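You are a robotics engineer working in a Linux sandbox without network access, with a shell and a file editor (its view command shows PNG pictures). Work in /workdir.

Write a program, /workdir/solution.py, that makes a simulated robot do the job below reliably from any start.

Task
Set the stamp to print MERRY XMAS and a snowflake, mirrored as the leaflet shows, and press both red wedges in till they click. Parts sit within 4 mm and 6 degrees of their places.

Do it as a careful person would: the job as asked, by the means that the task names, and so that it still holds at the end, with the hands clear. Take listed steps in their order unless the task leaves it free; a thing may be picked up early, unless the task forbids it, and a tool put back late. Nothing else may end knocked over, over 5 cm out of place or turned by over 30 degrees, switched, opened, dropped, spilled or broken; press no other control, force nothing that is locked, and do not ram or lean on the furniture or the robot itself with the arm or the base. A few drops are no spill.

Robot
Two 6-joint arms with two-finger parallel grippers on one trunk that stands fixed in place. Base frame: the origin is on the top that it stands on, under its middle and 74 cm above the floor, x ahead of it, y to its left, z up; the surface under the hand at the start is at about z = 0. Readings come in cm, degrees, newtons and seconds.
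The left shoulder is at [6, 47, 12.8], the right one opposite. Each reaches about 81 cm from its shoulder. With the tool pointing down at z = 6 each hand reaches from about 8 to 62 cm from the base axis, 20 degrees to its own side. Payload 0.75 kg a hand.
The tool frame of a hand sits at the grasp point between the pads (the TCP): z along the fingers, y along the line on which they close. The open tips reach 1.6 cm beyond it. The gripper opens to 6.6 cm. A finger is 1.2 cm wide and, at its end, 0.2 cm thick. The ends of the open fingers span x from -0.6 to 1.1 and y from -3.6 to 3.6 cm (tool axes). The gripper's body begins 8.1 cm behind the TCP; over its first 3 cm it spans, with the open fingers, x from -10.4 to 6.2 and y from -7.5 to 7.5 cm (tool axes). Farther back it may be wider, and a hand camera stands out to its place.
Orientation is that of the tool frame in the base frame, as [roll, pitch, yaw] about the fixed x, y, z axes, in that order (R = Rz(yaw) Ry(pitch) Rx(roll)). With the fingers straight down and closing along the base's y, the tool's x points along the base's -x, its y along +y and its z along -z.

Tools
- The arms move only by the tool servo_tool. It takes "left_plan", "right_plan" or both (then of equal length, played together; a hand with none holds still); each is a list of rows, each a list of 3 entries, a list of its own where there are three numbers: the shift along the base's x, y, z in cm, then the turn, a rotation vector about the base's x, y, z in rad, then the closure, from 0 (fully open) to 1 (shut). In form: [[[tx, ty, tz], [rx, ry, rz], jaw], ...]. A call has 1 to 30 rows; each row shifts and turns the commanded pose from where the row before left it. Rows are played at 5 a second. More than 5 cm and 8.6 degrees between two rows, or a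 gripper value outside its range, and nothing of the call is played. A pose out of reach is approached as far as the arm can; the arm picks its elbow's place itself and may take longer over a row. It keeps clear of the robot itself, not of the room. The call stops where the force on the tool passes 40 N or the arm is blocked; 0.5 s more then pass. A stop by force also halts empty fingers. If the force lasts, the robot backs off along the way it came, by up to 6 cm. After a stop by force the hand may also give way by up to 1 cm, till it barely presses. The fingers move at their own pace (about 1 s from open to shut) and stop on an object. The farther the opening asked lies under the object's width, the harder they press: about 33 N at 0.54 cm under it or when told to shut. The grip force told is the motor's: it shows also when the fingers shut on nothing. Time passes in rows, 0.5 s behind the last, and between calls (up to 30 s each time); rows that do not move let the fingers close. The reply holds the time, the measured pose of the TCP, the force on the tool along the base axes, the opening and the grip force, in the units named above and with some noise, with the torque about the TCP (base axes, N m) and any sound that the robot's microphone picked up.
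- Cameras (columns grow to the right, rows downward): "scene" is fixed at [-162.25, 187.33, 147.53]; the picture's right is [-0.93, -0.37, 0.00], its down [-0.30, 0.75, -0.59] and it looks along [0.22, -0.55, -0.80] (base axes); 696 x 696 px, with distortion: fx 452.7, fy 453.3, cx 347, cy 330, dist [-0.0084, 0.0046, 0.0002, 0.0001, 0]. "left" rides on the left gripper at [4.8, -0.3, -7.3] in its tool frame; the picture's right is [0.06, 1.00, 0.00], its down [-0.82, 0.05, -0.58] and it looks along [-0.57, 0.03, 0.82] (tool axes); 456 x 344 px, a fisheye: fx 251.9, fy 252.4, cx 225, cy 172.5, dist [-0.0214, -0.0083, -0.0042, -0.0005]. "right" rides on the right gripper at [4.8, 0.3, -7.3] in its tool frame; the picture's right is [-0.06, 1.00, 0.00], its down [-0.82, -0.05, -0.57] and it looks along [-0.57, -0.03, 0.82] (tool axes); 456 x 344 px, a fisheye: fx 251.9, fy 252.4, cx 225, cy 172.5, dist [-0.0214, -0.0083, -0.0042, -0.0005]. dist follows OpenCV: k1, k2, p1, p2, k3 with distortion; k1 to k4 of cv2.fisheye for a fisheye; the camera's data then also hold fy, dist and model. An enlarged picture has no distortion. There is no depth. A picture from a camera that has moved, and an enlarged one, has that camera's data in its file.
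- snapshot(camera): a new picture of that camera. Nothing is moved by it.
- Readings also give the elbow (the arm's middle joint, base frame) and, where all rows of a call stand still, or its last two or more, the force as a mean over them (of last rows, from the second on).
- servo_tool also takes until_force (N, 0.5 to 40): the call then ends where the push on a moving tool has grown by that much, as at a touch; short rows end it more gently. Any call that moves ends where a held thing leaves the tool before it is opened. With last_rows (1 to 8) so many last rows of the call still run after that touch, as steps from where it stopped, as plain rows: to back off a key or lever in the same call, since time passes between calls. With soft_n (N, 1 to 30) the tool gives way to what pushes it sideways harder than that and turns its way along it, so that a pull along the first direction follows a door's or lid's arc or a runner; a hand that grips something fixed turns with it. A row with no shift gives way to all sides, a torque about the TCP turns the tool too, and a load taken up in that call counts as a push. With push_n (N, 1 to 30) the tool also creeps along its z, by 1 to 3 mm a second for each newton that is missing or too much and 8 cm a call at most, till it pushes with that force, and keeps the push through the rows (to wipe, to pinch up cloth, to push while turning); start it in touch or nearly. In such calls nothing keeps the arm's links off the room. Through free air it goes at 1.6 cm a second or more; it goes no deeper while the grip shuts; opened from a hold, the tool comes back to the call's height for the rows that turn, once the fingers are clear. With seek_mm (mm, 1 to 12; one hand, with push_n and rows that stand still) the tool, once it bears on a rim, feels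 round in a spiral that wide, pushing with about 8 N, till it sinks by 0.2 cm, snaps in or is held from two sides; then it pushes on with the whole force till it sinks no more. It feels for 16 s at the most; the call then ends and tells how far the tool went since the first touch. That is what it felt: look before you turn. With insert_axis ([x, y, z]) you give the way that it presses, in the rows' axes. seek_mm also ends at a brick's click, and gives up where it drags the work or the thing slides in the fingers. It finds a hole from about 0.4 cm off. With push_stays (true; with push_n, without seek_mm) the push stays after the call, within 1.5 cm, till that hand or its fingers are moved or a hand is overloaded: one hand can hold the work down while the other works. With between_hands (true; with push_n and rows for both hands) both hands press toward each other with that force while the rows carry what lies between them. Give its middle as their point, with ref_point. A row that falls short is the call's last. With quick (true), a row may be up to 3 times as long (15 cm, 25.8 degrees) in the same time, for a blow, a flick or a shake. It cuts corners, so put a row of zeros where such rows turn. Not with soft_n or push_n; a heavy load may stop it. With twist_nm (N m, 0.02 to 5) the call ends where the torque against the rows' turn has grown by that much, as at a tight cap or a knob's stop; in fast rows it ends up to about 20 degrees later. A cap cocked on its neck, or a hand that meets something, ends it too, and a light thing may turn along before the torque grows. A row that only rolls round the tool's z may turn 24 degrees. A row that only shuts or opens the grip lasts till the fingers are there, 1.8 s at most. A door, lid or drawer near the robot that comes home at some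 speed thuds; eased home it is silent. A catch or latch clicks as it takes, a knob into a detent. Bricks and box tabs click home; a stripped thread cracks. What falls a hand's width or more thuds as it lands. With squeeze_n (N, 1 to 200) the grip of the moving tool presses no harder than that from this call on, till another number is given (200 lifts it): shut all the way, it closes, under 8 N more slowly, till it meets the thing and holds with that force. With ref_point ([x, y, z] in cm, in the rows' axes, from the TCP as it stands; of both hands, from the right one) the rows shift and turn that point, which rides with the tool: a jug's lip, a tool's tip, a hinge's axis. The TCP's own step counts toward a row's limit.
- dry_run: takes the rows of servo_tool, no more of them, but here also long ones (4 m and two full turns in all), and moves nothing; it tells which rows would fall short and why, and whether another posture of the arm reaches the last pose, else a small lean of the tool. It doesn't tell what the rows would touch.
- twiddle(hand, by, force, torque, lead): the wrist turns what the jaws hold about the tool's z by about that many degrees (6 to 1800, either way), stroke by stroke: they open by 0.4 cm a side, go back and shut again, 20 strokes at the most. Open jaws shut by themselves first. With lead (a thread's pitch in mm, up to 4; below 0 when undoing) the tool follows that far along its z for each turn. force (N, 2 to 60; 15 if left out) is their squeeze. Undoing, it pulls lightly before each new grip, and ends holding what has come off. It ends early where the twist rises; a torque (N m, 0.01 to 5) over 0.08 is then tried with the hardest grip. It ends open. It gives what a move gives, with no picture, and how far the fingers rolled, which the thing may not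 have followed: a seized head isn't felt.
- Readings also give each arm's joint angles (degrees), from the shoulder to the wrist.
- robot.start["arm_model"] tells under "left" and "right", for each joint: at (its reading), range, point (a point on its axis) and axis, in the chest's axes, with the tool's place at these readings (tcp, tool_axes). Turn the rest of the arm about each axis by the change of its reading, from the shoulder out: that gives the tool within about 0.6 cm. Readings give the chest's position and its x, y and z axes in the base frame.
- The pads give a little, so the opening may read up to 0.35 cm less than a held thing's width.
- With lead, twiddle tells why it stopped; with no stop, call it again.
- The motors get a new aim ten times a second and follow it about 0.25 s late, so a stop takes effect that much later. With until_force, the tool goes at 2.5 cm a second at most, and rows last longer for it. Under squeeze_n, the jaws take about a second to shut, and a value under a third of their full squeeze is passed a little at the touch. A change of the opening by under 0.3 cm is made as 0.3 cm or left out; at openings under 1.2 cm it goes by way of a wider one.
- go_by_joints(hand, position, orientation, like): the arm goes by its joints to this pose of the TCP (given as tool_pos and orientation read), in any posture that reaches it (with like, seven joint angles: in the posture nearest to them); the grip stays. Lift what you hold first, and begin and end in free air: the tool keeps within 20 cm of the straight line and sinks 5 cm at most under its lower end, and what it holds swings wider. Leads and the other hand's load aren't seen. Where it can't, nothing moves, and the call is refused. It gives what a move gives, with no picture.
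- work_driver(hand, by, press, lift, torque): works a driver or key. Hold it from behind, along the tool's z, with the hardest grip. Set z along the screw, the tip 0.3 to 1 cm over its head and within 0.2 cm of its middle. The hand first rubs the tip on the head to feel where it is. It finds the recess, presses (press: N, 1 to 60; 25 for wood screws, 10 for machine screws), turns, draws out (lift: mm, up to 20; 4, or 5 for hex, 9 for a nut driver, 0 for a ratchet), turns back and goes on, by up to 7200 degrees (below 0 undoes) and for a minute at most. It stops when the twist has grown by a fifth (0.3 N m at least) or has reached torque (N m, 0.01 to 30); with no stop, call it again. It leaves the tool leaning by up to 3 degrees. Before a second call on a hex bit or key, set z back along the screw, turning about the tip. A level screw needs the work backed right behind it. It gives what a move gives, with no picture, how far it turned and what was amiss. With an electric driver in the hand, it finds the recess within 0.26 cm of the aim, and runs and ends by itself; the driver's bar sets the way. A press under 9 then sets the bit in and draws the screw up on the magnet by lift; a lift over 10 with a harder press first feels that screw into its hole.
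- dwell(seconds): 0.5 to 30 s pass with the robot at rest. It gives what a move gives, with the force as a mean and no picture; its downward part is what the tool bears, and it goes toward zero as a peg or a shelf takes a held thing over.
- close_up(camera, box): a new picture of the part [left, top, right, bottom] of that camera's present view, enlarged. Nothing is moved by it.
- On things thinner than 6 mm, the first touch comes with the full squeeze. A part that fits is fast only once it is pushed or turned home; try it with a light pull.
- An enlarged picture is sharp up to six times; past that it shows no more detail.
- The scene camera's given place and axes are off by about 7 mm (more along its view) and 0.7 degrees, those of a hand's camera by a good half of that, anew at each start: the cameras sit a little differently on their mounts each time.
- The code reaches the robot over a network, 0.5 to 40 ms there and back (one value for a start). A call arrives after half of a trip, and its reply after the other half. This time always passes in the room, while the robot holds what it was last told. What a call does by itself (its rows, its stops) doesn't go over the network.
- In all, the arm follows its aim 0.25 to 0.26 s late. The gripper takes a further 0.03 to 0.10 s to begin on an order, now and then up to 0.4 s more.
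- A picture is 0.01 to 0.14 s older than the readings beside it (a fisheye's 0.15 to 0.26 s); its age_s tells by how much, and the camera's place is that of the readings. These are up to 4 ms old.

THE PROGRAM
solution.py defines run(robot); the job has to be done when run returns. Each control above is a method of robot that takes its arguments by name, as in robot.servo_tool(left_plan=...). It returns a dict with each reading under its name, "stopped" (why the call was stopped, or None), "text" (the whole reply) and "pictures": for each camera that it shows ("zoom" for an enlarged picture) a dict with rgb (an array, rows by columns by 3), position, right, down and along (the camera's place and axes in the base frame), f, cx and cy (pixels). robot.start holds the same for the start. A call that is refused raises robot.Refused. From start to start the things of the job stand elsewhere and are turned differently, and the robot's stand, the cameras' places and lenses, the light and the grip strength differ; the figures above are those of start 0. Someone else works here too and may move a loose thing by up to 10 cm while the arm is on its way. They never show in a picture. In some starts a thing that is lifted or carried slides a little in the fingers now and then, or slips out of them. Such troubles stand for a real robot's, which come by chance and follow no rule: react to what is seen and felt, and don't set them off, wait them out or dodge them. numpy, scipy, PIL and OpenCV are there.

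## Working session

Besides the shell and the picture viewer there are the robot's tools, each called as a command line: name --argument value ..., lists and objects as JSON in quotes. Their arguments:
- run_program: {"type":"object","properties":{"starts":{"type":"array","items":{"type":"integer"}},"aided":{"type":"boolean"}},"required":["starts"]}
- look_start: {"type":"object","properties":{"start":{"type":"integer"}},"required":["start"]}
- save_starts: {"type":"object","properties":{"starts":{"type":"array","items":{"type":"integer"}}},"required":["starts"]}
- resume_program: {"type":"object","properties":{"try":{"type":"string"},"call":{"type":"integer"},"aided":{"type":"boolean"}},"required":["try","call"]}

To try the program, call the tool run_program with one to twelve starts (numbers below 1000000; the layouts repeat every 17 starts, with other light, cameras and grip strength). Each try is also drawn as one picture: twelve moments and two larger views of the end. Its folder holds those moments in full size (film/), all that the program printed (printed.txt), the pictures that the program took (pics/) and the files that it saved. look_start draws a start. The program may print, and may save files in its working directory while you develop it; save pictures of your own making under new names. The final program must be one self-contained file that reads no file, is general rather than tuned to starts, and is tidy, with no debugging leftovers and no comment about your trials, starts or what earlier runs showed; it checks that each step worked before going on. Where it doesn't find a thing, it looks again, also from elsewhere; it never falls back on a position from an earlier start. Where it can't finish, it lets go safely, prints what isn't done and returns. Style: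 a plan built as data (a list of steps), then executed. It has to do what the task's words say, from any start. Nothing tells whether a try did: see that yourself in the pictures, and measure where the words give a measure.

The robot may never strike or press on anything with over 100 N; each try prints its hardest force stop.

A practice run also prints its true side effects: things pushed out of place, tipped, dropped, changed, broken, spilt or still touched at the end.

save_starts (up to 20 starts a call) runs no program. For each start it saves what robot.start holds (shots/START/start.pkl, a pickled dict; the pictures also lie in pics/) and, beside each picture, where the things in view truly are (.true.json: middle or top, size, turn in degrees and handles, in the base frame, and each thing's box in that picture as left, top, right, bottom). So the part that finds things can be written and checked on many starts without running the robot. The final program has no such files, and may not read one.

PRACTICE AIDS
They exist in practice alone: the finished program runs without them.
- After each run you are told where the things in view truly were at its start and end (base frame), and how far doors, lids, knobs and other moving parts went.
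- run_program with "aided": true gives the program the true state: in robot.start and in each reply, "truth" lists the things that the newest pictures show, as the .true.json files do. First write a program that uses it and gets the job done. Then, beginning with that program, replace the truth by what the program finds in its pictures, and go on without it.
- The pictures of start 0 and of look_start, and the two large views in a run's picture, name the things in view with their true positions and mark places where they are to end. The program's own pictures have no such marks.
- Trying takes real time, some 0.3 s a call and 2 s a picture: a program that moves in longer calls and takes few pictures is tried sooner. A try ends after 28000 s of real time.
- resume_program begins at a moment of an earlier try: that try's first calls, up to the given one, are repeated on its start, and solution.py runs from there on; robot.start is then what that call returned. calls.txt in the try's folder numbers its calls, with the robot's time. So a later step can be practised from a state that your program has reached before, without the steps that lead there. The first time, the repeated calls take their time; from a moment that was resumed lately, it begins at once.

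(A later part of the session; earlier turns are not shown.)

View /workdir/dev/a.png

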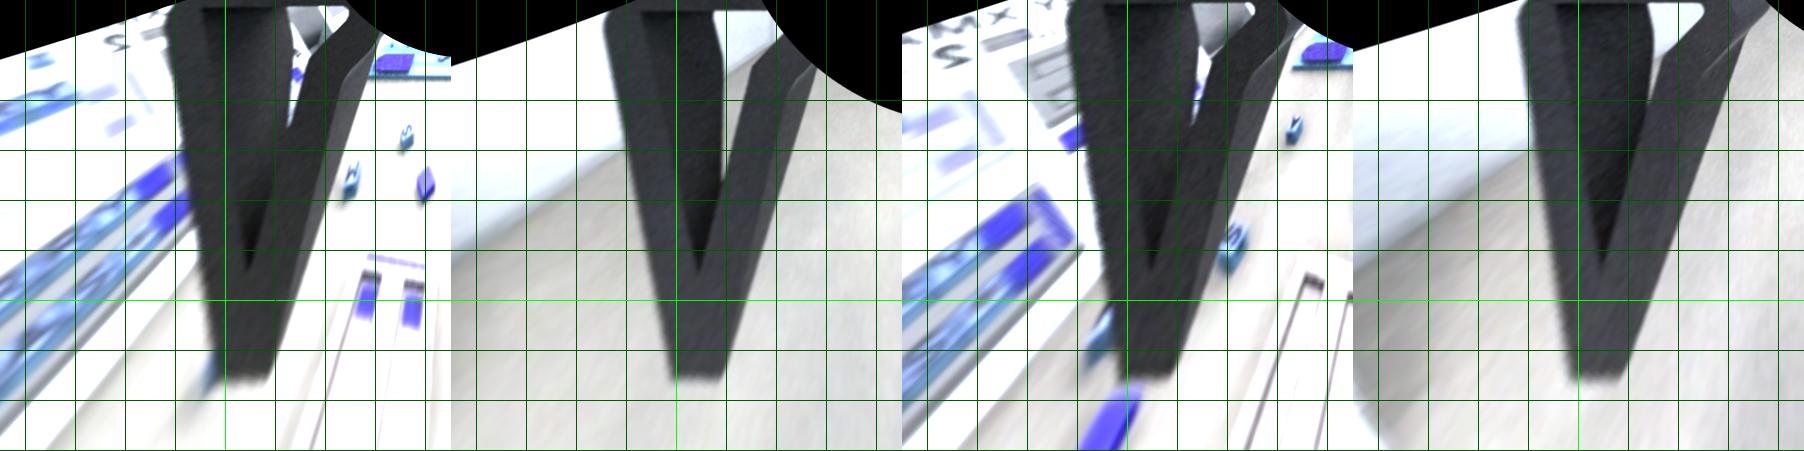

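```bash
cd /workdir; ls; ls src dev runs; cat src/00_head.py src/10_math.py
```

```text
dev
main.py
pics
runs
shots
solution.py
src
start0
dev:
Ms.pkl
a.png
b1.py
bM.pkl
f1.py
geo.py
h1.py
h2.py
k1.py
k10.pkl
k14.pkl
k2.py
k3.py
kin.py
layouts.png
layouts.py
lib0.py
load.py
mont.py

runs:
002_start1
003_start1
004_start1
005_start1
006_start1
007_start1
008_start10
008_start14

src:
00_head.py
10_math.py
20_view.py
30_models.py
40_arm.py
"""Sets a stamp to print MERRY XMAS and a snowflake, and locks both rows with the red wedges."""
import itertools
from collections import namedtuple

import cv2
import numpy as np
from scipy.ndimage import gaussian_filter1d
from scipy.optimize import least_squares
from scipy.spatial import ConvexHull
from scipy.spatial.transform import Rotation

BLOCK_SIZE = (1.6, 2.0, 2.5)
BODY_TOP, PAD_TOP, PAD_HALF = 2.2, 2.28, (0.755, 0.955)
WEDGE_SIZE = (1.4, 2.0, 2.0)
HOLDER_TOP, FLOOR = 1.6, 0.6
ROW_Y = (2.2, -2.2)


# ---------------------------------------------------------------- poses

inv = np.linalg.inv
norm = np.linalg.norm


def pose_of(rotation=np.eye(3), position=(0, 0, 0)):
    pose = np.eye(4)
    pose[:3, :3], pose[:3, 3] = rotation, position
    return pose


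def shift(x, y, z):
    return pose_of(position=(x, y, z))


def turn(axis, degrees):
    return pose_of(Rotation.from_euler(axis, degrees, degrees=True).as_matrix())


def small_move(step):
    """The pose given by a shift and a rotation vector."""
    return pose_of(Rotation.from_rotvec(step[3:]).as_matrix(), step[:3])


def move_of(pose):
    """The inverse of small_move."""
    return np.r_[pose[:3, 3], Rotation.from_matrix(pose[:3, :3]).as_rotvec()]


def gap_between(pose, goal):
    """Shift and rotation vector, in the outer frame's axes, from pose to goal."""
    return np.r_[goal[:3, 3] - pose[:3, 3], Rotation.from_matrix(goal[:3, :3] @ pose[:3, :3].T).as_rotvec()]


def apply(pose, points):
    return np.asarray(points, float) @ pose[:3, :3].T + pose[:3, 3]


def from_axes(axes, position):
    """A pose from three roughly orthonormal axes."""
    left, _, right = np.linalg.svd(np.array(axes, float).T)
    return pose_of(left @ right, position)


def unit(vectors):
    return vectors / (norm(vectors, axis=-1, keepdims=True) + 1e-12)


def yaw_of(pose):
    return np.degrees(np.arctan2(pose[1, 0], pose[0, 0]))


def tilt_of(pose):
    return np.degrees(np.arccos(np.clip(pose[2, 2], -1, 1)))


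def on_table(x, y, yaw):
    return shift(x, y, 0) @ turn("z", yaw)


def levelled(pose):
    return on_table(pose[0, 3], pose[1, 3], yaw_of(pose))


def wrapped(degrees, period=360):
    return (degrees + period / 2) % period - period / 2
```

```bash
cd /workdir; cat src/20_view.py src/30_models.py
```

```text
# ---------------------------------------------------------------- pictures

class View:
    """One picture of the hand camera, with its colours balanced on the table."""

    def __init__(self, picture, balance):
        self.f, self.fy = picture["f"], picture.get("fy", picture["f"])
        self.centre = np.array([picture["cx"], picture["cy"]])
        self.dist = picture["dist"] if picture.get("model") == "fisheye" else None
        self.rgb = cv2.GaussianBlur(picture["rgb"].astype(np.float32), (0, 0), 0.7) * np.float32(balance)
        self.size = np.array(self.rgb.shape[1::-1])
        self.read_pose = from_axes([picture[k] for k in ("right", "down", "along")], picture["position"])

    def _stretch(self, angle):
        return 1 + sum(k * angle ** (2 * i + 2) for i, k in enumerate(self.dist))

    def project(self, points):
        """Pixels of points given in the camera's frame."""
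        if self.dist is None:
            flat = points[..., :2] / np.maximum(points[..., 2:], 1e-3)
        else:
            radius = norm(points[..., :2], axis=-1, keepdims=True) + 1e-9
            angle = np.minimum(np.arctan2(radius, points[..., 2:]), 1.35)
            flat = points[..., :2] / radius * angle * self._stretch(angle)
        return flat * [self.f, self.fy] + self.centre

    def rays(self, pixels):
        flat = (np.asarray(pixels, float) - self.centre) / [self.f, self.fy]
        if self.dist is None:
            return unit(np.concatenate([flat, np.ones_like(flat[..., :1])], -1))
        angle = radius = norm(flat, axis=-1, keepdims=True) + 1e-9
        for _ in range(6):
            angle = np.minimum(radius / self._stretch(angle), 1.35)
        return np.concatenate([flat / radius * np.sin(angle), np.cos(angle)], -1)

    def shows(self, pixels, margin=3):
        return np.all((pixels > margin) & (pixels < self.size - 1 - margin), -1)

    def sample(self, pixels):
        maps = np.float32(pixels).reshape(len(pixels), -1, 2)
        return cv2.remap(self.rgb, maps, None, cv2.INTER_LINEAR).reshape(pixels.shape[:-1] + (3,))

    def plan_view(self, frame, half, per_cm):
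        """The picture redrawn on the x-y plane of a frame (given in the camera's); rows run along y."""
        ticks = np.arange(-round(half * per_cm), round(half * per_cm) + 1) / per_cm
        x, y = np.meshgrid(ticks, ticks)
        return self.sample(self.project(apply(frame, np.stack([x, y, 0 * x], -1)))), ticks


def table_balance(picture):
    """Colour gains that make the table a neutral mid grey."""
    rgb = picture["rgb"][5:110, 60:-60].reshape(-1, 3).astype(float)
    return 110 / np.median(rgb, 0)


def is_red(rgb):
    return (rgb[..., 0] > 1.75 * rgb[..., 1] + 6) & (rgb[..., 1] < 1.35 * rgb[..., 2] + 8)


def is_wood(rgb):
    """The colours of a block: its wooden body and its salmon pad."""
    return (rgb[..., 0] > 1.4 * rgb[..., 2] + 7) & ~is_red(rgb)


def is_grey(rgb):
    return (rgb[..., 1] > 42) & (abs(rgb[..., 0] - rgb[..., 2]) < 0.2 * rgb[..., 1] + 3)


# An edge is sought in one mix of the colours, which falls on leaving the known side of the edge.
# Edges of the holder's grey top may rise or fall; there the first one from the inside counts.
GREY, RED, PAD, WOOD = range(4)
EDGE_MIX = np.array([[0.3, 0.4, 0.3], [1, -0.5, -0.5], [1, 0, 0], [1, 0, -1]])
EDGE_STRENGTH = np.array([2.0, 3.0, 6.0, 2.0])


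def edge_table(points, tangents, outward, kind):
    """Edge samples as rows: point, tangent, direction out of the known side, kind."""
    points = np.asarray(points, float)
    rest = [np.broadcast_to(a, points.shape) for a in (tangents, outward)]
    return np.c_[points, rest[0], rest[1], np.full(len(points), kind)]


def find_edges(view, pose, edges, reach):
    """Where the picture shows each edge sample: pixel, normal, and whether it was found."""
    points = apply(pose, edges[:, :3])
    pixels = view.project(points)
    tangent = unit(view.project(apply(pose, edges[:, :3] + 0.01 * edges[:, 3:6])) - pixels)
    normal = tangent[:, ::-1] * [-1, 1]
    outward = view.project(apply(pose, edges[:, :3] + 0.01 * edges[:, 6:9])) - pixels
    normal *= np.sign((normal * outward).sum(1))[:, None]
    per_cm = view.f / np.median(norm(points, axis=1))
    span = max(2.0, round(reach * per_cm))
    across = np.arange(-span - 3, span + 3.1, 0.5)
    along = np.linspace(-1, 1, 5) * np.clip(0.04 * per_cm, 1, 3)
    profile = view.sample(pixels[:, None, None] + normal[:, None, None] * across[:, None, None]
                          + tangent[:, None, None] * along[:, None]).mean(2)
    kind = edges[:, 9].astype(int)
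    fall = -gaussian_filter1d((profile * EDGE_MIX[kind][:, None]).sum(2), 1.5, axis=1, order=1, mode="nearest") * 2
    fall[kind == GREY] = abs(fall[kind == GREY])
    inner = fall[:, 5:-5]
    peaks = (inner >= fall[:, 4:-6]) & (inner > fall[:, 6:-4]) & (inner > EDGE_STRENGTH[kind][:, None])
    strength = np.where(peaks, inner, 0)
    first = (strength > 0.3 * strength.max(1, keepdims=True)).argmax(1)
    best = np.where(kind == GREY, first, strength.argmax(1)) + 5
    rows = np.arange(len(edges))
    before, peak, after = (fall[rows, best + i] for i in (-1, 0, 1))
    offset = across[best] + 0.25 * (before - after) / np.minimum(before - 2 * peak + after, -1e-6)
    inside, outside = profile[rows, best - 5], profile[rows, best + 5]
    colour_fits = np.choose(kind, [is_grey(inside) & ~is_wood(outside), is_red(inside), is_wood(inside),
                                   is_wood(inside) & (outside[:, 0] - outside[:, 2] < 0.6 * (inside[:, 0] - inside[:, 2]))])
    return pixels + normal * offset[:, None], normal, peaks.any(1) & colour_fits & view.shows(pixels, 5)


Fit = namedtuple("Fit", "pose spread support error")


def fit_pose(view, guess, edges_from, slack, reaches):
    """Fits a model's pose in the camera's frame to the edges in a picture.

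    edges_from(eye) gives the model's edges as seen from a point of its frame; slack holds the standard deviations
    (cm, rad) of the guess. The result tells the pose, its covariance, the share of the edges found, their scatter (cm).
    """
    pose = guess
    prior = np.diag(1 / np.asarray(slack, float) ** 2)
    for reach in reaches:
        edges = edges_from(inv(pose)[:3, 3])
        if len(edges) < 8:
            return Fit(guess, inv(prior), 0.0, 1.0)
        found, normal, good = find_edges(view, pose, edges, reach)
        points, found, normal = edges[good, :3], found[good], normal[good]
        if len(points) < 8:
            return Fit(guess, inv(prior), 0.0, 1.0)
        per_cm = view.f / np.median(norm(apply(pose, points), axis=1))
        scale = max(reach / 4, 0.5 / per_cm)

        def misses(trial):
            return ((view.project(apply(trial, points)) - found) * normal).sum(1) / per_cm

        for _ in range(3):
            miss = misses(pose)
            slope = np.stack([(misses(pose @ small_move(1e-4 * step)) - miss) / 1e-4 for step in np.eye(6)], 1)
            weight = 1 / (1 + (miss / scale) ** 2) ** 2 / (0.02 ** 2 + (1 / per_cm) ** 2)
            information = slope.T @ (slope * weight[:, None]) + prior
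            pose = pose @ small_move(-np.linalg.solve(information, slope.T @ (weight * miss)
                                                      + prior @ move_of(inv(guess) @ pose)))
    miss = abs(misses(pose))
    return Fit(pose, inv(information), (miss < 0.02 + 0.8 / per_cm).sum() / len(edges), np.median(miss))


# ---------------------------------------------------------------- shapes of the parts

def rectangle_edges(x0, x1, y0, y1, z, kind, known_inside=True, spacing=0.3):
    corners = np.array([[x0, y0, z], [x1, y0, z], [x1, y1, z], [x0, y1, z]], float)
    sides = []
    for start, end in zip(corners, np.roll(corners, -1, 0)):
        length, tangent = norm(end - start), unit(end - start)
        inset = min(0.45, 0.3 * length) if length > 3 else 0.15
        at = np.linspace(inset, length - inset, max(int(length / spacing), 9 if length > 1 else 2))
        outward = np.cross(tangent, [0, 0, 1]) * (1 if known_inside else -1)
        sides.append(edge_table(start + at[:, None] * tangent, tangent, outward, kind))
    return np.vstack(sides)


def box_outline(half, radius, centre, eye, kind):
    """The outline of a box with rounded edges as seen from eye."""
    core, eye = np.array(half) - radius, eye - centre
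    sides = []
    for axis, sign_a, sign_b in itertools.product(range(3), (1, -1), (1, -1)):
        a, b = (axis + 1) % 3, (axis + 2) % 3
        if (sign_a * eye[a] > core[a]) != (sign_b * eye[b] > core[b]):
            points = np.zeros((12, 3))
            points[:, axis] = np.linspace(-0.85, 0.85, 12) * core[axis]
            points[:, a], points[:, b] = sign_a * core[a], sign_b * core[b]
            outward = unit(np.cross(np.eye(3)[axis], points[0] - eye))
            outward *= np.sign(outward @ points[0])
            sides.append(edge_table(points + radius * outward + centre, np.eye(3)[axis], outward, kind))
    return np.vstack(sides)


def behind_box(points, eye, pose, low, high):
    """Which points a box (corners low and high in the frame of pose) hides from eye."""
    start, ends = apply(inv(pose), eye), apply(inv(pose), points)
    bounds = (np.array([low, high])[:, None] - start) / (ends - start + 1e-9)
    enter, leave = bounds.min(0).max(1), bounds.max(0).min(1)
    return (enter < leave) & (enter < 1) & (leave > 0)


def snowflake_lines():
    lines = []
    for angle in np.radians(90 + 60 * np.arange(6)):
        def heading(by):
            return np.array([np.cos(angle + by), np.sin(angle + by)])
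        lines.append([(0, 0), 0.665 * heading(0)])
        for root, length in ((0.265, 0.2), (0.45, 0.145)):
            fork = root * heading(0)
            lines.append([fork + length * heading(0.8), fork, fork + length * heading(-0.8)])
    return lines


class Glyph:
    """The raised, mirrored sign on a block, drawn in round-ended strokes."""

    def __init__(self, lines, half_width=0.131, reversible=False):
        self.strokes = np.array([pair for line in lines for pair in zip(line, line[1:])], float)
        self.half_width, self.reversible = half_width, reversible
        points, normals = [], []
        for start, end in self.strokes:
            tangent = unit(end - start)
            side = tangent[::-1] * [-1, 1]
            rim = [(start + at * tangent, sign * side)
                   for at in np.arange(0.04, norm(end - start), 0.09) for sign in (1, -1)]
            rim += [(tip, sign * tangent * np.cos(a) + side * np.sin(a))
                    for tip, sign in ((start, -1), (end, 1)) for a in (-0.8, 0, 0.8)]
            points += [point + half_width * normal for point, normal in rim]
            normals += [normal for _, normal in rim]
        points, normals = np.array(points), np.array(normals)
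        free = self.distance(points + 0.09 * normals) > 0.08
        self.rim, self.normals = points[free], normals[free]

    def distance(self, points):
        start, run = self.strokes[:, 0], self.strokes[:, 1] - self.strokes[:, 0]
        share = np.clip(((points[:, None] - start) * run).sum(2) / (run * run).sum(1), 0, 1)
        return norm(points[:, None] - start - share[..., None] * run, axis=2).min(1) - self.half_width

    def edges(self, eye):
        """The sign's outline against the pad: the foot of the walls that face the eye, the top of the others."""
        facing = ((eye[:2] - self.rim) * self.normals).sum(1) > 0
        points = np.c_[self.rim, np.where(facing, PAD_TOP, BLOCK_SIZE[2])]
        normals = np.c_[self.normals, np.zeros(len(points))]
        beside = points + 0.06 * normals
        sight = (eye - beside) / (eye - beside)[:, 2:]
        backdrop = beside - sight * (beside[:, 2:] - PAD_TOP)
        clear = np.all(abs(backdrop[:, :2]) < PAD_HALF, 1)
        for height in np.linspace(0, BLOCK_SIZE[2] - PAD_TOP, 3):
            clear &= self.distance((backdrop + height * sight)[:, :2]) > 0.03
        return edge_table(points, np.cross(normals, [0, 0, 1]), -normals, PAD)[clear]


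GLYPHS = {
    "M": Glyph([[(-0.52, -0.72), (-0.52, 0.72), (0, -0.21), (0.52, 0.72), (0.52, -0.72)]]),
    "E": Glyph([[(-0.41, 0.72), (0.415, 0.72), (0.415, -0.72), (-0.41, -0.72)], [(0.415, 0), (-0.255, 0)]]),
    "R": Glyph([[(0.415, -0.72), (0.415, 0.72), (-0.19, 0.72), (-0.425, 0.5), (-0.425, 0.19), (-0.19, -0.025),
                 (0.415, -0.025)], [(-0.06, -0.025), (-0.465, -0.72)]]),
    "Y": Glyph([[(-0.515, 0.72), (0, 0), (0.515, 0.72)], [(0, 0), (0, -0.72)]]),
    "X": Glyph([[(-0.46, -0.72), (0.46, 0.72)], [(-0.46, 0.72), (0.46, -0.72)]], reversible=True),
    "A": Glyph([[(-0.52, -0.72), (0, 0.72), (0.52, -0.72)], [(-0.355, -0.26), (0.355, -0.26)]]),
    "S": Glyph([[(-0.4, 0.52), (-0.2, 0.72), (0.2, 0.72), (0.4, 0.52), (0.4, 0.285), (0.28, 0.13), (-0.28, -0.13),
                 (-0.4, -0.285), (-0.4, -0.52), (-0.2, -0.72), (0.2, -0.72), (0.4, -0.52)]], reversible=True),
    "*": Glyph(snowflake_lines(), half_width=0.052, reversible=True),
}


def block_edges(sign, eye):
    """A block's edges in its own frame: origin under its middle, the sign upright along y."""
    half = np.array([*BLOCK_SIZE[:2], BODY_TOP]) / 2
    body = box_outline(half, 0.06, np.array([0, 0, half[2]]), eye, WOOD)
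    pad = rectangle_edges(-PAD_HALF[0], PAD_HALF[0], -PAD_HALF[1], PAD_HALF[1], PAD_TOP, WOOD)
    sight = eye - pad[:, :3]
    overhangs = -(sight * pad[:, 6:9]).sum(1) > 0.4 * sight[:, 2]
    return np.vstack([GLYPHS[sign].edges(eye), body[body[:, 2] < BODY_TOP - 0.15], pad[overhangs]])


def red_box_edges(size, eye):
    half = np.array(size) / 2
    return box_outline(half, 0.1, np.array([0, 0, half[2]]), eye, RED)


HOLDER_EDGES = np.vstack(
    [rectangle_edges(-5.907, 5.907, -4.305, 4.305, HOLDER_TOP, GREY, spacing=0.45),
     rectangle_edges(-5.657, -5.257, -3.3, 3.3, HOLDER_TOP, RED)]
    + [rectangle_edges(-4.93, 4.93, y - 1.185, y + 1.185, HOLDER_TOP, GREY, known_inside=False) for y in ROW_Y])
PAD_EDGES = np.vstack([edge_table([(-3.456, y + d, FLOOR) for d in np.linspace(-0.7, 0.7, 8)], (0, 1, 0), (1, 0, 0), RED)
                       for y in ROW_Y])


def holder_edges(eye):
    """The holder's edges in its own frame: origin under its middle, the red bar towards -x."""
    points = PAD_EDGES[:, :3]
    at_top = points + (eye - points) * (HOLDER_TOP - FLOOR) / (eye[2] - FLOOR)
    in_sight = (at_top[:, 0] > -4.6) & (abs(abs(at_top[:, 1]) - ROW_Y[0]) < 0.95)
    return np.vstack([HOLDER_EDGES, PAD_EDGES[in_sight]])
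```

```bash
cd /workdir; cat src/40_arm.py; cat dev/load.py; cat dev/mont.py
```

```text
# ---------------------------------------------------------------- the arm

class Trouble(Exception):
    """Something did not work; the step that met it looks again and retries."""


def hand_down(yaw, lean=0.0):
    """Fingers down, the camera on the side opposite to the heading yaw; lean tips the wrist towards the heading."""
    return turn("z", yaw) @ turn("y", 180 + lean)


class Arm:
    """The right arm. Poses given and told are true poses: the readings corrected by the calibration."""

    JOINTS = [0, 1, 3, 4, 5, 6]
    PLAY = np.radians([0.26, 0.58, 0.5, 0.7, 0.3, 0.35])   # how far friction keeps each joint behind its aim
    SAG = np.radians([0, 0.58, 0.35, 0, 0.25, 0])
    OPEN = 6.6

    def __init__(self, robot):
        self.robot = robot
        model, chest = robot.start["arm_model"]["right"], np.array(robot.start["chest position"])
        self.zero = np.radians(model["at"])[self.JOINTS]
        self.limits = np.radians(model["range"])[self.JOINTS]
        self.axes = unit(np.array(model["axis"])[self.JOINTS])
        self.points = np.array(model["point"])[self.JOINTS] + chest
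        self.home = from_axes(model["tool_axes"], np.array(model["tcp"]) + chest)
        self.offsets, self.play, self.closure = np.zeros(6), np.zeros(6), 0.0
        self.note(robot.start)
        self.lens = robot.start["pictures"]["right"]
        self.balance = table_balance(self.lens)
        self.wide = View(self.lens, self.balance)
        self.given_mount = self.mount = inv(self.forward(self.joints)) @ self.wide.read_pose

    def note(self, reply):
        self.reply = reply
        read = pose_of(Rotation.from_euler("xyz", reply["right_orientation"], degrees=True).as_matrix(),
                       reply["right_tool_pos"])
        self.joints = self.refine(read, np.radians(reply["right_joint angles"])[self.JOINTS])[0]
        self.width = reply["right_grip_width"]

    @property
    def pose(self):
        return self.forward(self.joints + self.offsets)

    @property
    def camera(self):
        return self.pose @ self.mount

    def chain(self, joints):
        """The tool's pose and its Jacobian."""
        pose, axes, points = np.eye(4), [], []
        turns = Rotation.from_rotvec(self.axes * (joints - self.zero)[:, None]).as_matrix()
        for axis, point, rotation in zip(self.axes, self.points, turns):
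            axes.append(pose[:3, :3] @ axis)
            points.append(apply(pose, point))
            pose = pose @ pose_of(rotation, point - rotation @ point)
        pose = pose @ self.home
        return pose, np.vstack([np.cross(axes, pose[:3, 3] - np.array(points)).T, np.transpose(axes)])

    def forward(self, joints):
        return self.chain(joints)[0]

    def refine(self, goal, joints):
        for _ in range(25):
            pose, jacobian = self.chain(joints)
            step = np.linalg.lstsq(jacobian, gap_between(pose, goal), rcond=None)[0]
            joints = joints + step / max(1, abs(step).max() / 0.5)
            if abs(step).max() < 1e-5:
                return joints, True
        return joints, False

    def solve(self, goal, margin=6):
        """The joint readings at which the tool is truly at goal, or None where that is not well within reach."""
        wrist = apply(goal, (0, 0, -20)) - self.points[1]
        if norm(wrist) > 59.2:
            return None
        bearing = np.arctan2(wrist[1], wrist[0])
        roll = np.radians(wrapped(np.degrees(bearing - np.arctan2(goal[1, 1], goal[0, 1])) + 90))
        joints, solved = self.refine(goal, np.array([bearing, 0.3, 1.6, 0, 1.2, roll]))
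        joints = np.radians(wrapped(np.degrees(joints - self.offsets)))
        room = np.minimum(joints - self.limits[:, 0], self.limits[:, 1] - joints)
        return joints if solved and room.min() > np.radians(margin) and joints[4] > 0.25 else None

    def line(self, start, end, step=3.0):
        """Poses along a straight line between two postures, with the hand turning the way the joints allow."""
        first, last = self.forward(start), self.forward(end)
        count = int(max(norm(last[:3, 3] - first[:3, 3]) / step, abs(end - start).max() / 0.13,
                        norm(gap_between(first, last)[3:]) / 0.11)) + 1
        while True:
            poses = [pose_of(self.forward(start + (end - start) * share)[:3, :3],
                             first[:3, 3] + (last[:3, 3] - first[:3, 3]) * share)
                     for share in np.linspace(0, 1, count + 1)]
            if all(norm(gap_between(a, b)[3:]) < 0.14 for a, b in zip(poses, poses[1:])):
                return poses
            count += 1 + count // 5

    def rows(self, poses):
        gaps = [gap_between(a, b) for a, b in zip(poses, poses[1:])]
        return [[gap[:3].tolist(), gap[3:].tolist(), self.closure] for gap in gaps]

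    def play_rows(self, rows, **options):
        for first in range(0, len(rows), 30):
            self.note(self.robot.servo_tool(right_plan=rows[first:first + 30], **options))
            if self.reply["stopped"]:
                break
        return self.reply["stopped"]

    def drive(self, target, step=3.0, **options):
        """One straight move to these joint readings; the aim first crosses each joint's play."""
        start, wanted = self.joints, target - self.joints
        moving = abs(wanted) > np.radians(0.04)
        lead = np.where(moving, np.sign(wanted) * np.maximum(self.PLAY, np.sign(wanted) * self.play), self.play)
        aim = start + lead - self.SAG
        poses = [self.forward(start + self.play - self.SAG)] + self.line(aim, aim + wanted * moving, step)
        stopped = self.play_rows(self.rows(poses), **options)
        moved = self.joints - start
        self.play = np.where(abs(moved) > np.radians(0.12), np.sign(moved) * self.PLAY,
                             np.clip(lead + wanted * moving - moved, -self.PLAY, self.PLAY))
        return stopped

    def move(self, goal, within=0.3, step=3.0, rounds=4):
        """Goes straight to goal and trims until the tool is that close, as far as the rounds allow."""
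        target = self.solve(goal, margin=1)
        if target is None:
            raise Trouble("a pose is out of reach")
        for _ in range(rounds):
            stopped = self.drive(target, step)
            if stopped:
                raise Trouble(f"the arm was stopped ({stopped})")
            gap = gap_between(self.pose, goal)
            if norm(gap[:3]) < within and norm(gap[3:]) < 0.006 + 0.06 * within:
                return
            if norm(gap[:3]) > 3:
                raise Trouble("the arm fell short")

    def allows(self, postures):
        """Whether the robot's own check lets the arm go through these postures in straight lines."""
        poses = [self.forward(self.joints)]
        for start, end in zip([self.joints] + postures[:-1], postures):
            line = self.line(start, end, 6.0)
            poses += line[:0:-5][::-1]
        return "every row is in reach" in self.robot.dry_run(right_plan=self.rows(poses)[:30])["text"]

    def grip(self, opening):
        self.closure = float(np.clip(1 - opening / self.OPEN, 0, 1))
        self.play_rows([[[0, 0, 0], [0, 0, 0], self.closure]] * 2)

    def sees(self, points):
        """Pixels of points of the room in the wide picture."""
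        return self.wide.project(apply(inv(self.camera), points))

    def zoom(self, point, radius):
        """An enlarged picture of what lies within that radius of a point."""
        centre = self.sees(point)
        half = np.clip(self.wide.f * radius / norm(point - self.camera[:3, 3]), 36, 150)
        centre = np.clip(centre, half, self.wide.size - half)
        reply = self.robot.close_up(camera="right", box=np.r_[centre - half, centre + half].tolist())
        return View(reply["pictures"]["zoom"], self.balance)

    def snapshot(self):
        return View(self.robot.snapshot(camera="right")["pictures"]["right"], self.balance)

    def calibrate(self, sightings):
        """Fits joint offsets and the camera's mount to sightings (joints, fit) of one thing standing on the table.

        Returns how far off (cm) each sighting then is.
        """
        def gaps(values):
            mount, thing = self.given_mount @ small_move(values[6:12]), on_table(*values[12:])
            return np.array([gap_between(self.forward(joints + values[:6]) @ mount @ fit.pose, thing)
                             for joints, fit in sightings])

        def residuals(values):
            return np.r_[(gaps(values) / np.r_[[0.06] * 3, [0.003] * 3]).ravel(),
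                         values[:6] / 0.04, values[6:9] / 0.4, values[9:12] / 0.008]

        first = self.forward(sightings[0][0] + self.offsets) @ self.mount @ sightings[0][1].pose
        guess = np.r_[self.offsets, move_of(inv(self.given_mount) @ self.mount), first[:2, 3], yaw_of(first)]
        values = least_squares(residuals, guess, loss="soft_l1", f_scale=2.5, x_scale="jac").x
        self.offsets, self.mount = values[:6], self.given_mount @ small_move(values[6:12])
        return norm(gaps(values)[:, :3], axis=1)


import glob,sys,pickle,json,time
sys.path.insert(0,'/workdir/dev')
exec(compile(''.join(open(f).read() for f in sorted(glob.glob('/workdir/src/*.py'))),'/workdir/main.py','exec'))
open('/workdir/main.py','w').write(''.join(open(f).read() for f in sorted(glob.glob('/workdir/src/*.py'))))
np.set_printoptions(precision=2,suppress=True,linewidth=200)
def draw(view,pose,edges,reach=0.05,scale=1):
    im=np.clip(view.rgb[:,:,::-1],0,255).astype(np.uint8); im=cv2.resize(im,None,fx=scale,fy=scale)
    f,n,g=find_edges(view,pose,edges,reach); u=view.project(apply(pose,edges[:,:3]))
    for a,b,ok in zip(u,f,g):
        if abs(a).max()<3000: cv2.circle(im,tuple(np.round((a+.5)*scale-.5).astype(int).tolist()),1,(0,255,0) if ok and norm(a-b)<1.2 else (0,255,255) if ok else (255,0,255),-1)
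    return im
import cv2,numpy as np,sys,glob
def mont(files,out='dev/a.png',cols=3,size=600,rot=True):
    ims=[]
    for f in files:
        i=cv2.imread(f) if isinstance(f,str) else f
        if rot: i=cv2.rotate(i,cv2.ROTATE_180)
        s=size/max(i.shape[:2]); i=cv2.resize(i,None,fx=s,fy=s,interpolation=cv2.INTER_CUBIC if s>1 else cv2.INTER_AREA)
        o=np.zeros((size,size,3),np.uint8); o[:i.shape[0],:i.shape[1]]=i[:size,:size]
        if isinstance(f,str): cv2.putText(o,f.split('/')[-1][:-4],(3,14),0,.5,(0,255,255),1)
        ims.append(o)
    while len(ims)%cols: ims.append(ims[0]*0)
    cv2.imwrite(out,np.vstack([np.hstack(ims[i:i+cols]) for i in range(0,len(ims),cols)]))
if __name__=='__main__':
    mont(sys.argv[3:],cols=int(sys.argv[1]),size=int(sys.argv[2]))
```

```bash
cd /workdir; cat dev/lib0.py; cat dev/geo.py; ls runs/*/ | head -80; ls start0/pics
```

```text
import numpy as np, pickle, os, cv2
from scipy.spatial.transform import Rotation as Rot
DOWN=Rot.from_euler('xyz',[180,0,180],degrees=True)
def ori(yaw=0,pitch=0):
    return Rot.from_euler('z',yaw,degrees=True)*Rot.from_euler('y',pitch,degrees=True)*DOWN
def pose(r):
    return np.array(r['right_tool_pos'],float), Rot.from_euler('xyz',r['right_orientation'],degrees=True)
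def project(pic,P):
    P=np.atleast_2d(P)-pic['position']
    c=np.stack([P@pic['right'],P@pic['down'],P@pic['along']],1)
    if pic.get('model')=='fisheye':
        r=np.hypot(c[:,0],c[:,1]); th=np.arctan2(r,c[:,2]); k=pic['dist']
        td=th*(1+k[0]*th**2+k[1]*th**4+k[2]*th**6+k[3]*th**8)
        return np.stack([pic['f']*td*c[:,0]/r+pic['cx'],pic['fy']*td*c[:,1]/r+pic['cy']],1)
    return np.stack([pic['f']*c[:,0]/c[:,2]+pic['cx'],pic['f']*c[:,1]/c[:,2]+pic['cy']],1)
class A:
    def __init__(s,robot):
        s.robot=robot; s.r=robot.start; s.p,s.R=pose(s.r); s.jaw=0; s.log=[]; s.n=0
    def go(s,p,R=None,jaw=None,step=3,**k):
        R=s.R if R is None else R
        if jaw is not None: s.jaw=jaw
        d=np.array(p,float)-s.p; w=(R*s.R.inv()).as_rotvec()
        n=int(max(np.linalg.norm(d)/step,np.linalg.norm(w)/0.12))+1
        s.r=s.robot.servo_tool(right_plan=[[list(d/n),list(w/n),s.jaw]]*n,**k)
        s.p=np.array(p,float); s.R=R
        q,Q=pose(s.r)
        print('go',np.round(s.p,2),'err',np.round(q-s.p,2),np.round(np.degrees((Q*R.inv()).as_rotvec()),1),s.r['stopped'],'F',s.r['right_ft_force'],'w',s.r['right_grip_width'],s.r['right_grasp_force'],'t',s.r['time_s'])
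        s.log.append(('go',s.p,R.as_matrix(),{k:v for k,v in s.r.items() if k!='pictures'}))
    def snap(s):
        z=s.robot.snapshot(camera='right'); s.pic=z['pictures']['right']; s.log.append(('snap',z,{k:v for k,v in s.r.items() if k!='pictures'})); return s.pic
    def zoom(s,box):
        z=s.robot.close_up(camera='right',box=[float(np.clip(b,0,m)) for b,m in zip(box,(456,344,456,344))]); s.log.append(('zoom',z,{k:v for k,v in s.r.items() if k!='pictures'},box)); print(z['text']); return z['pictures']['zoom']
    def zoom_at(s,P,h):
        u=project(s.pic,P)[0]; return s.zoom([u[0]-h,u[1]-h,u[0]+h,u[1]+h])
    def look(s,P,dist,yaw,pitch):
        R=ori(yaw,pitch)
        cam=R.apply([4.8,0.3,-7.3]); al=R.apply([-0.57,-0.03,0.82]); dn=R.apply([-0.82,-0.05,-0.57])
        ray=al*np.cos(0.25)-dn*np.sin(0.25)
        s.go(np.array(P)-ray*dist-cam,R)
    def save(s): pickle.dump(s.log,open('log.pkl','wb'))
import numpy as np, cv2, pickle
from scipy.spatial.transform import Rotation as Rot
from scipy.ndimage import map_coordinates, gaussian_filter
from scipy.optimize import least_squares
def T(R=np.eye(3),p=(0,0,0)):
    M=np.eye(4); M[:3,:3]=R; M[:3,3]=p; return M
def expT(v): return T(Rot.from_rotvec(v[3:]).as_matrix(),v[:3])
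def logT(M): return np.r_[M[:3,3],Rot.from_matrix(M[:3,:3]).as_rotvec()]
def app(M,P): return np.asarray(P)@M[:3,:3].T+M[:3,3]
inv=np.linalg.inv
def camT(pic):
    R=np.stack([pic['right'],pic['down'],pic['along']],1); u,_,v=np.linalg.svd(R); return T(u@v,pic['position'])
def proj(pic,c):
    if pic.get('model')=='fisheye':
        r=np.hypot(c[...,0],c[...,1])+1e-12; th=np.arctan2(r,c[...,2]); k=pic['dist']
        td=th*(1+k[0]*th**2+k[1]*th**4+k[2]*th**6+k[3]*th**8)
        return np.stack([pic['f']*td*c[...,0]/r+pic['cx'],pic['fy']*td*c[...,1]/r+pic['cy']],-1)
    return np.stack([pic['f']*c[...,0]/c[...,2]+pic['cx'],pic['f']*c[...,1]/c[...,2]+pic['cy']],-1)
def rays(pic,u):
    u=np.asarray(u,float)
    x=(u[...,0]-pic['cx'])/pic['f']; y=(u[...,1]-pic['cy'])/pic.get('fy',pic['f'])
    if pic.get('model')=='fisheye':
        td=np.hypot(x,y)+1e-12; th=td.copy(); k=pic['dist']
        for _ in range(8): th=td/(1+k[0]*th**2+k[1]*th**4+k[2]*th**6+k[3]*th**8)
        return np.stack([np.sin(th)*x/td,np.sin(th)*y/td,np.cos(th)],-1)
    d=np.stack([x,y,np.ones_like(x)],-1); return d/np.linalg.norm(d,axis=-1,keepdims=True)
def toolT(r,h='right'):
    return T(Rot.from_euler('xyz',r[h+'_orientation'],degrees=True).as_matrix(),r[h+'_tool_pos'])
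def pics(run,kind):
    L=pickle.load(open(f'runs/{run}/log.pkl','rb'))
    return [(list(e[1]['pictures'].values())[0],e[2]) for e in L if e[0]==kind]
def rectify(pic,M,x0,x1,y0,y1,z,s):
    "M: object->camera"
    X,Y=np.meshgrid(np.arange(x0,x1,1/s),np.arange(y1,y0,-1/s))
    u=proj(pic,app(M,np.stack([X,Y,np.full_like(X,z)],-1))).astype(np.float32)
    return cv2.remap(pic['rgb'],u[...,0],u[...,1],cv2.INTER_CUBIC)
def samples(segs,n=14,m=0.12):
    segs=np.asarray(segs,float); t=np.linspace(m,1-m,n)[None,:,None]
    P=segs[:,None,0]*(1-t)+segs[:,None,1]*t
    D=np.repeat((segs[:,1]-segs[:,0])[:,None],n,1); D=D/np.linalg.norm(D,axis=2,keepdims=True)
    return P.reshape(-1,3),D.reshape(-1,3)
def find_edges(pic,M,P,D,rng,thr=2.0):
    im=pic.setdefault('sm',gaussian_filter(pic['rgb'].astype(np.float32),(0.7,0.7,0)))
    u=proj(pic,app(M,P)); t=proj(pic,app(M,P+0.01*D))-u; t/=np.linalg.norm(t,axis=1,keepdims=True); n=np.stack([-t[:,1],t[:,0]],1)
    s=np.arange(-rng-1,rng+1.01,0.25); a=np.arange(-2,2.1,1)
    q=u[:,None,None]+n[:,None,None]*s[None,:,None,None]+t[:,None,None]*a[None,None,:,None]
    pr=np.stack([map_coordinates(im[:,:,c],[q[...,1],q[...,0]],order=1,mode='nearest').mean(2) for c in range(3)],-1)
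    g=np.linalg.norm(pr[:,4:]-pr[:,:-4],axis=2); s=s[2:-2]
    g=gaussian_filter(g,(0,1.5))
    pk=(g[:,1:-1]>=g[:,:-2])&(g[:,1:-1]>g[:,2:])
    sc=np.where(pk,g[:,1:-1]*np.exp(-0.5*(s[1:-1]/(0.7*rng))**2),0); k=sc.argmax(1)+1; i=np.arange(len(P))
    a,b,c=g[i,k-1],g[i,k],g[i,k+1]; off=s[k]+0.25*0.5*(a-c)/np.minimum(a-2*b+c,-1e-9)
    h,w=im.shape[:2]
    ok=(sc.max(1)>0)&(b>thr)&(u[:,0]>4)&(u[:,0]<w-5)&(u[:,1]>4)&(u[:,1]<h-5)
    return u+n*off[:,None],n,ok,b
runs/002_start1/:
pics

runs/003_start1/:
calls.txt
film
film.png
pics
printed.txt
solution.py

runs/004_start1/:
calls.txt
film
film.png
pics
printed.txt
solution.py

runs/005_start1/:
calls.txt
film
film.png
log.pkl
pics
printed.txt
solution.py

runs/006_start1/:
calls.txt
film
film.png
log.pkl
pics
printed.txt
solution.py

runs/007_start1/:
calls.txt
film
film.png
log.pkl
pics
printed.txt
solution.py

runs/008_start10/:
calls.txt
film
film.png
log.pkl
pics
printed.txt
solution.py

runs/008_start14/:
calls.txt
film
film.png
log.pkl
pics
printed.txt
solution.py
000_left.json
000_left.png
000_right.json
000_right.png
000_scene.json
000_scene.png
```

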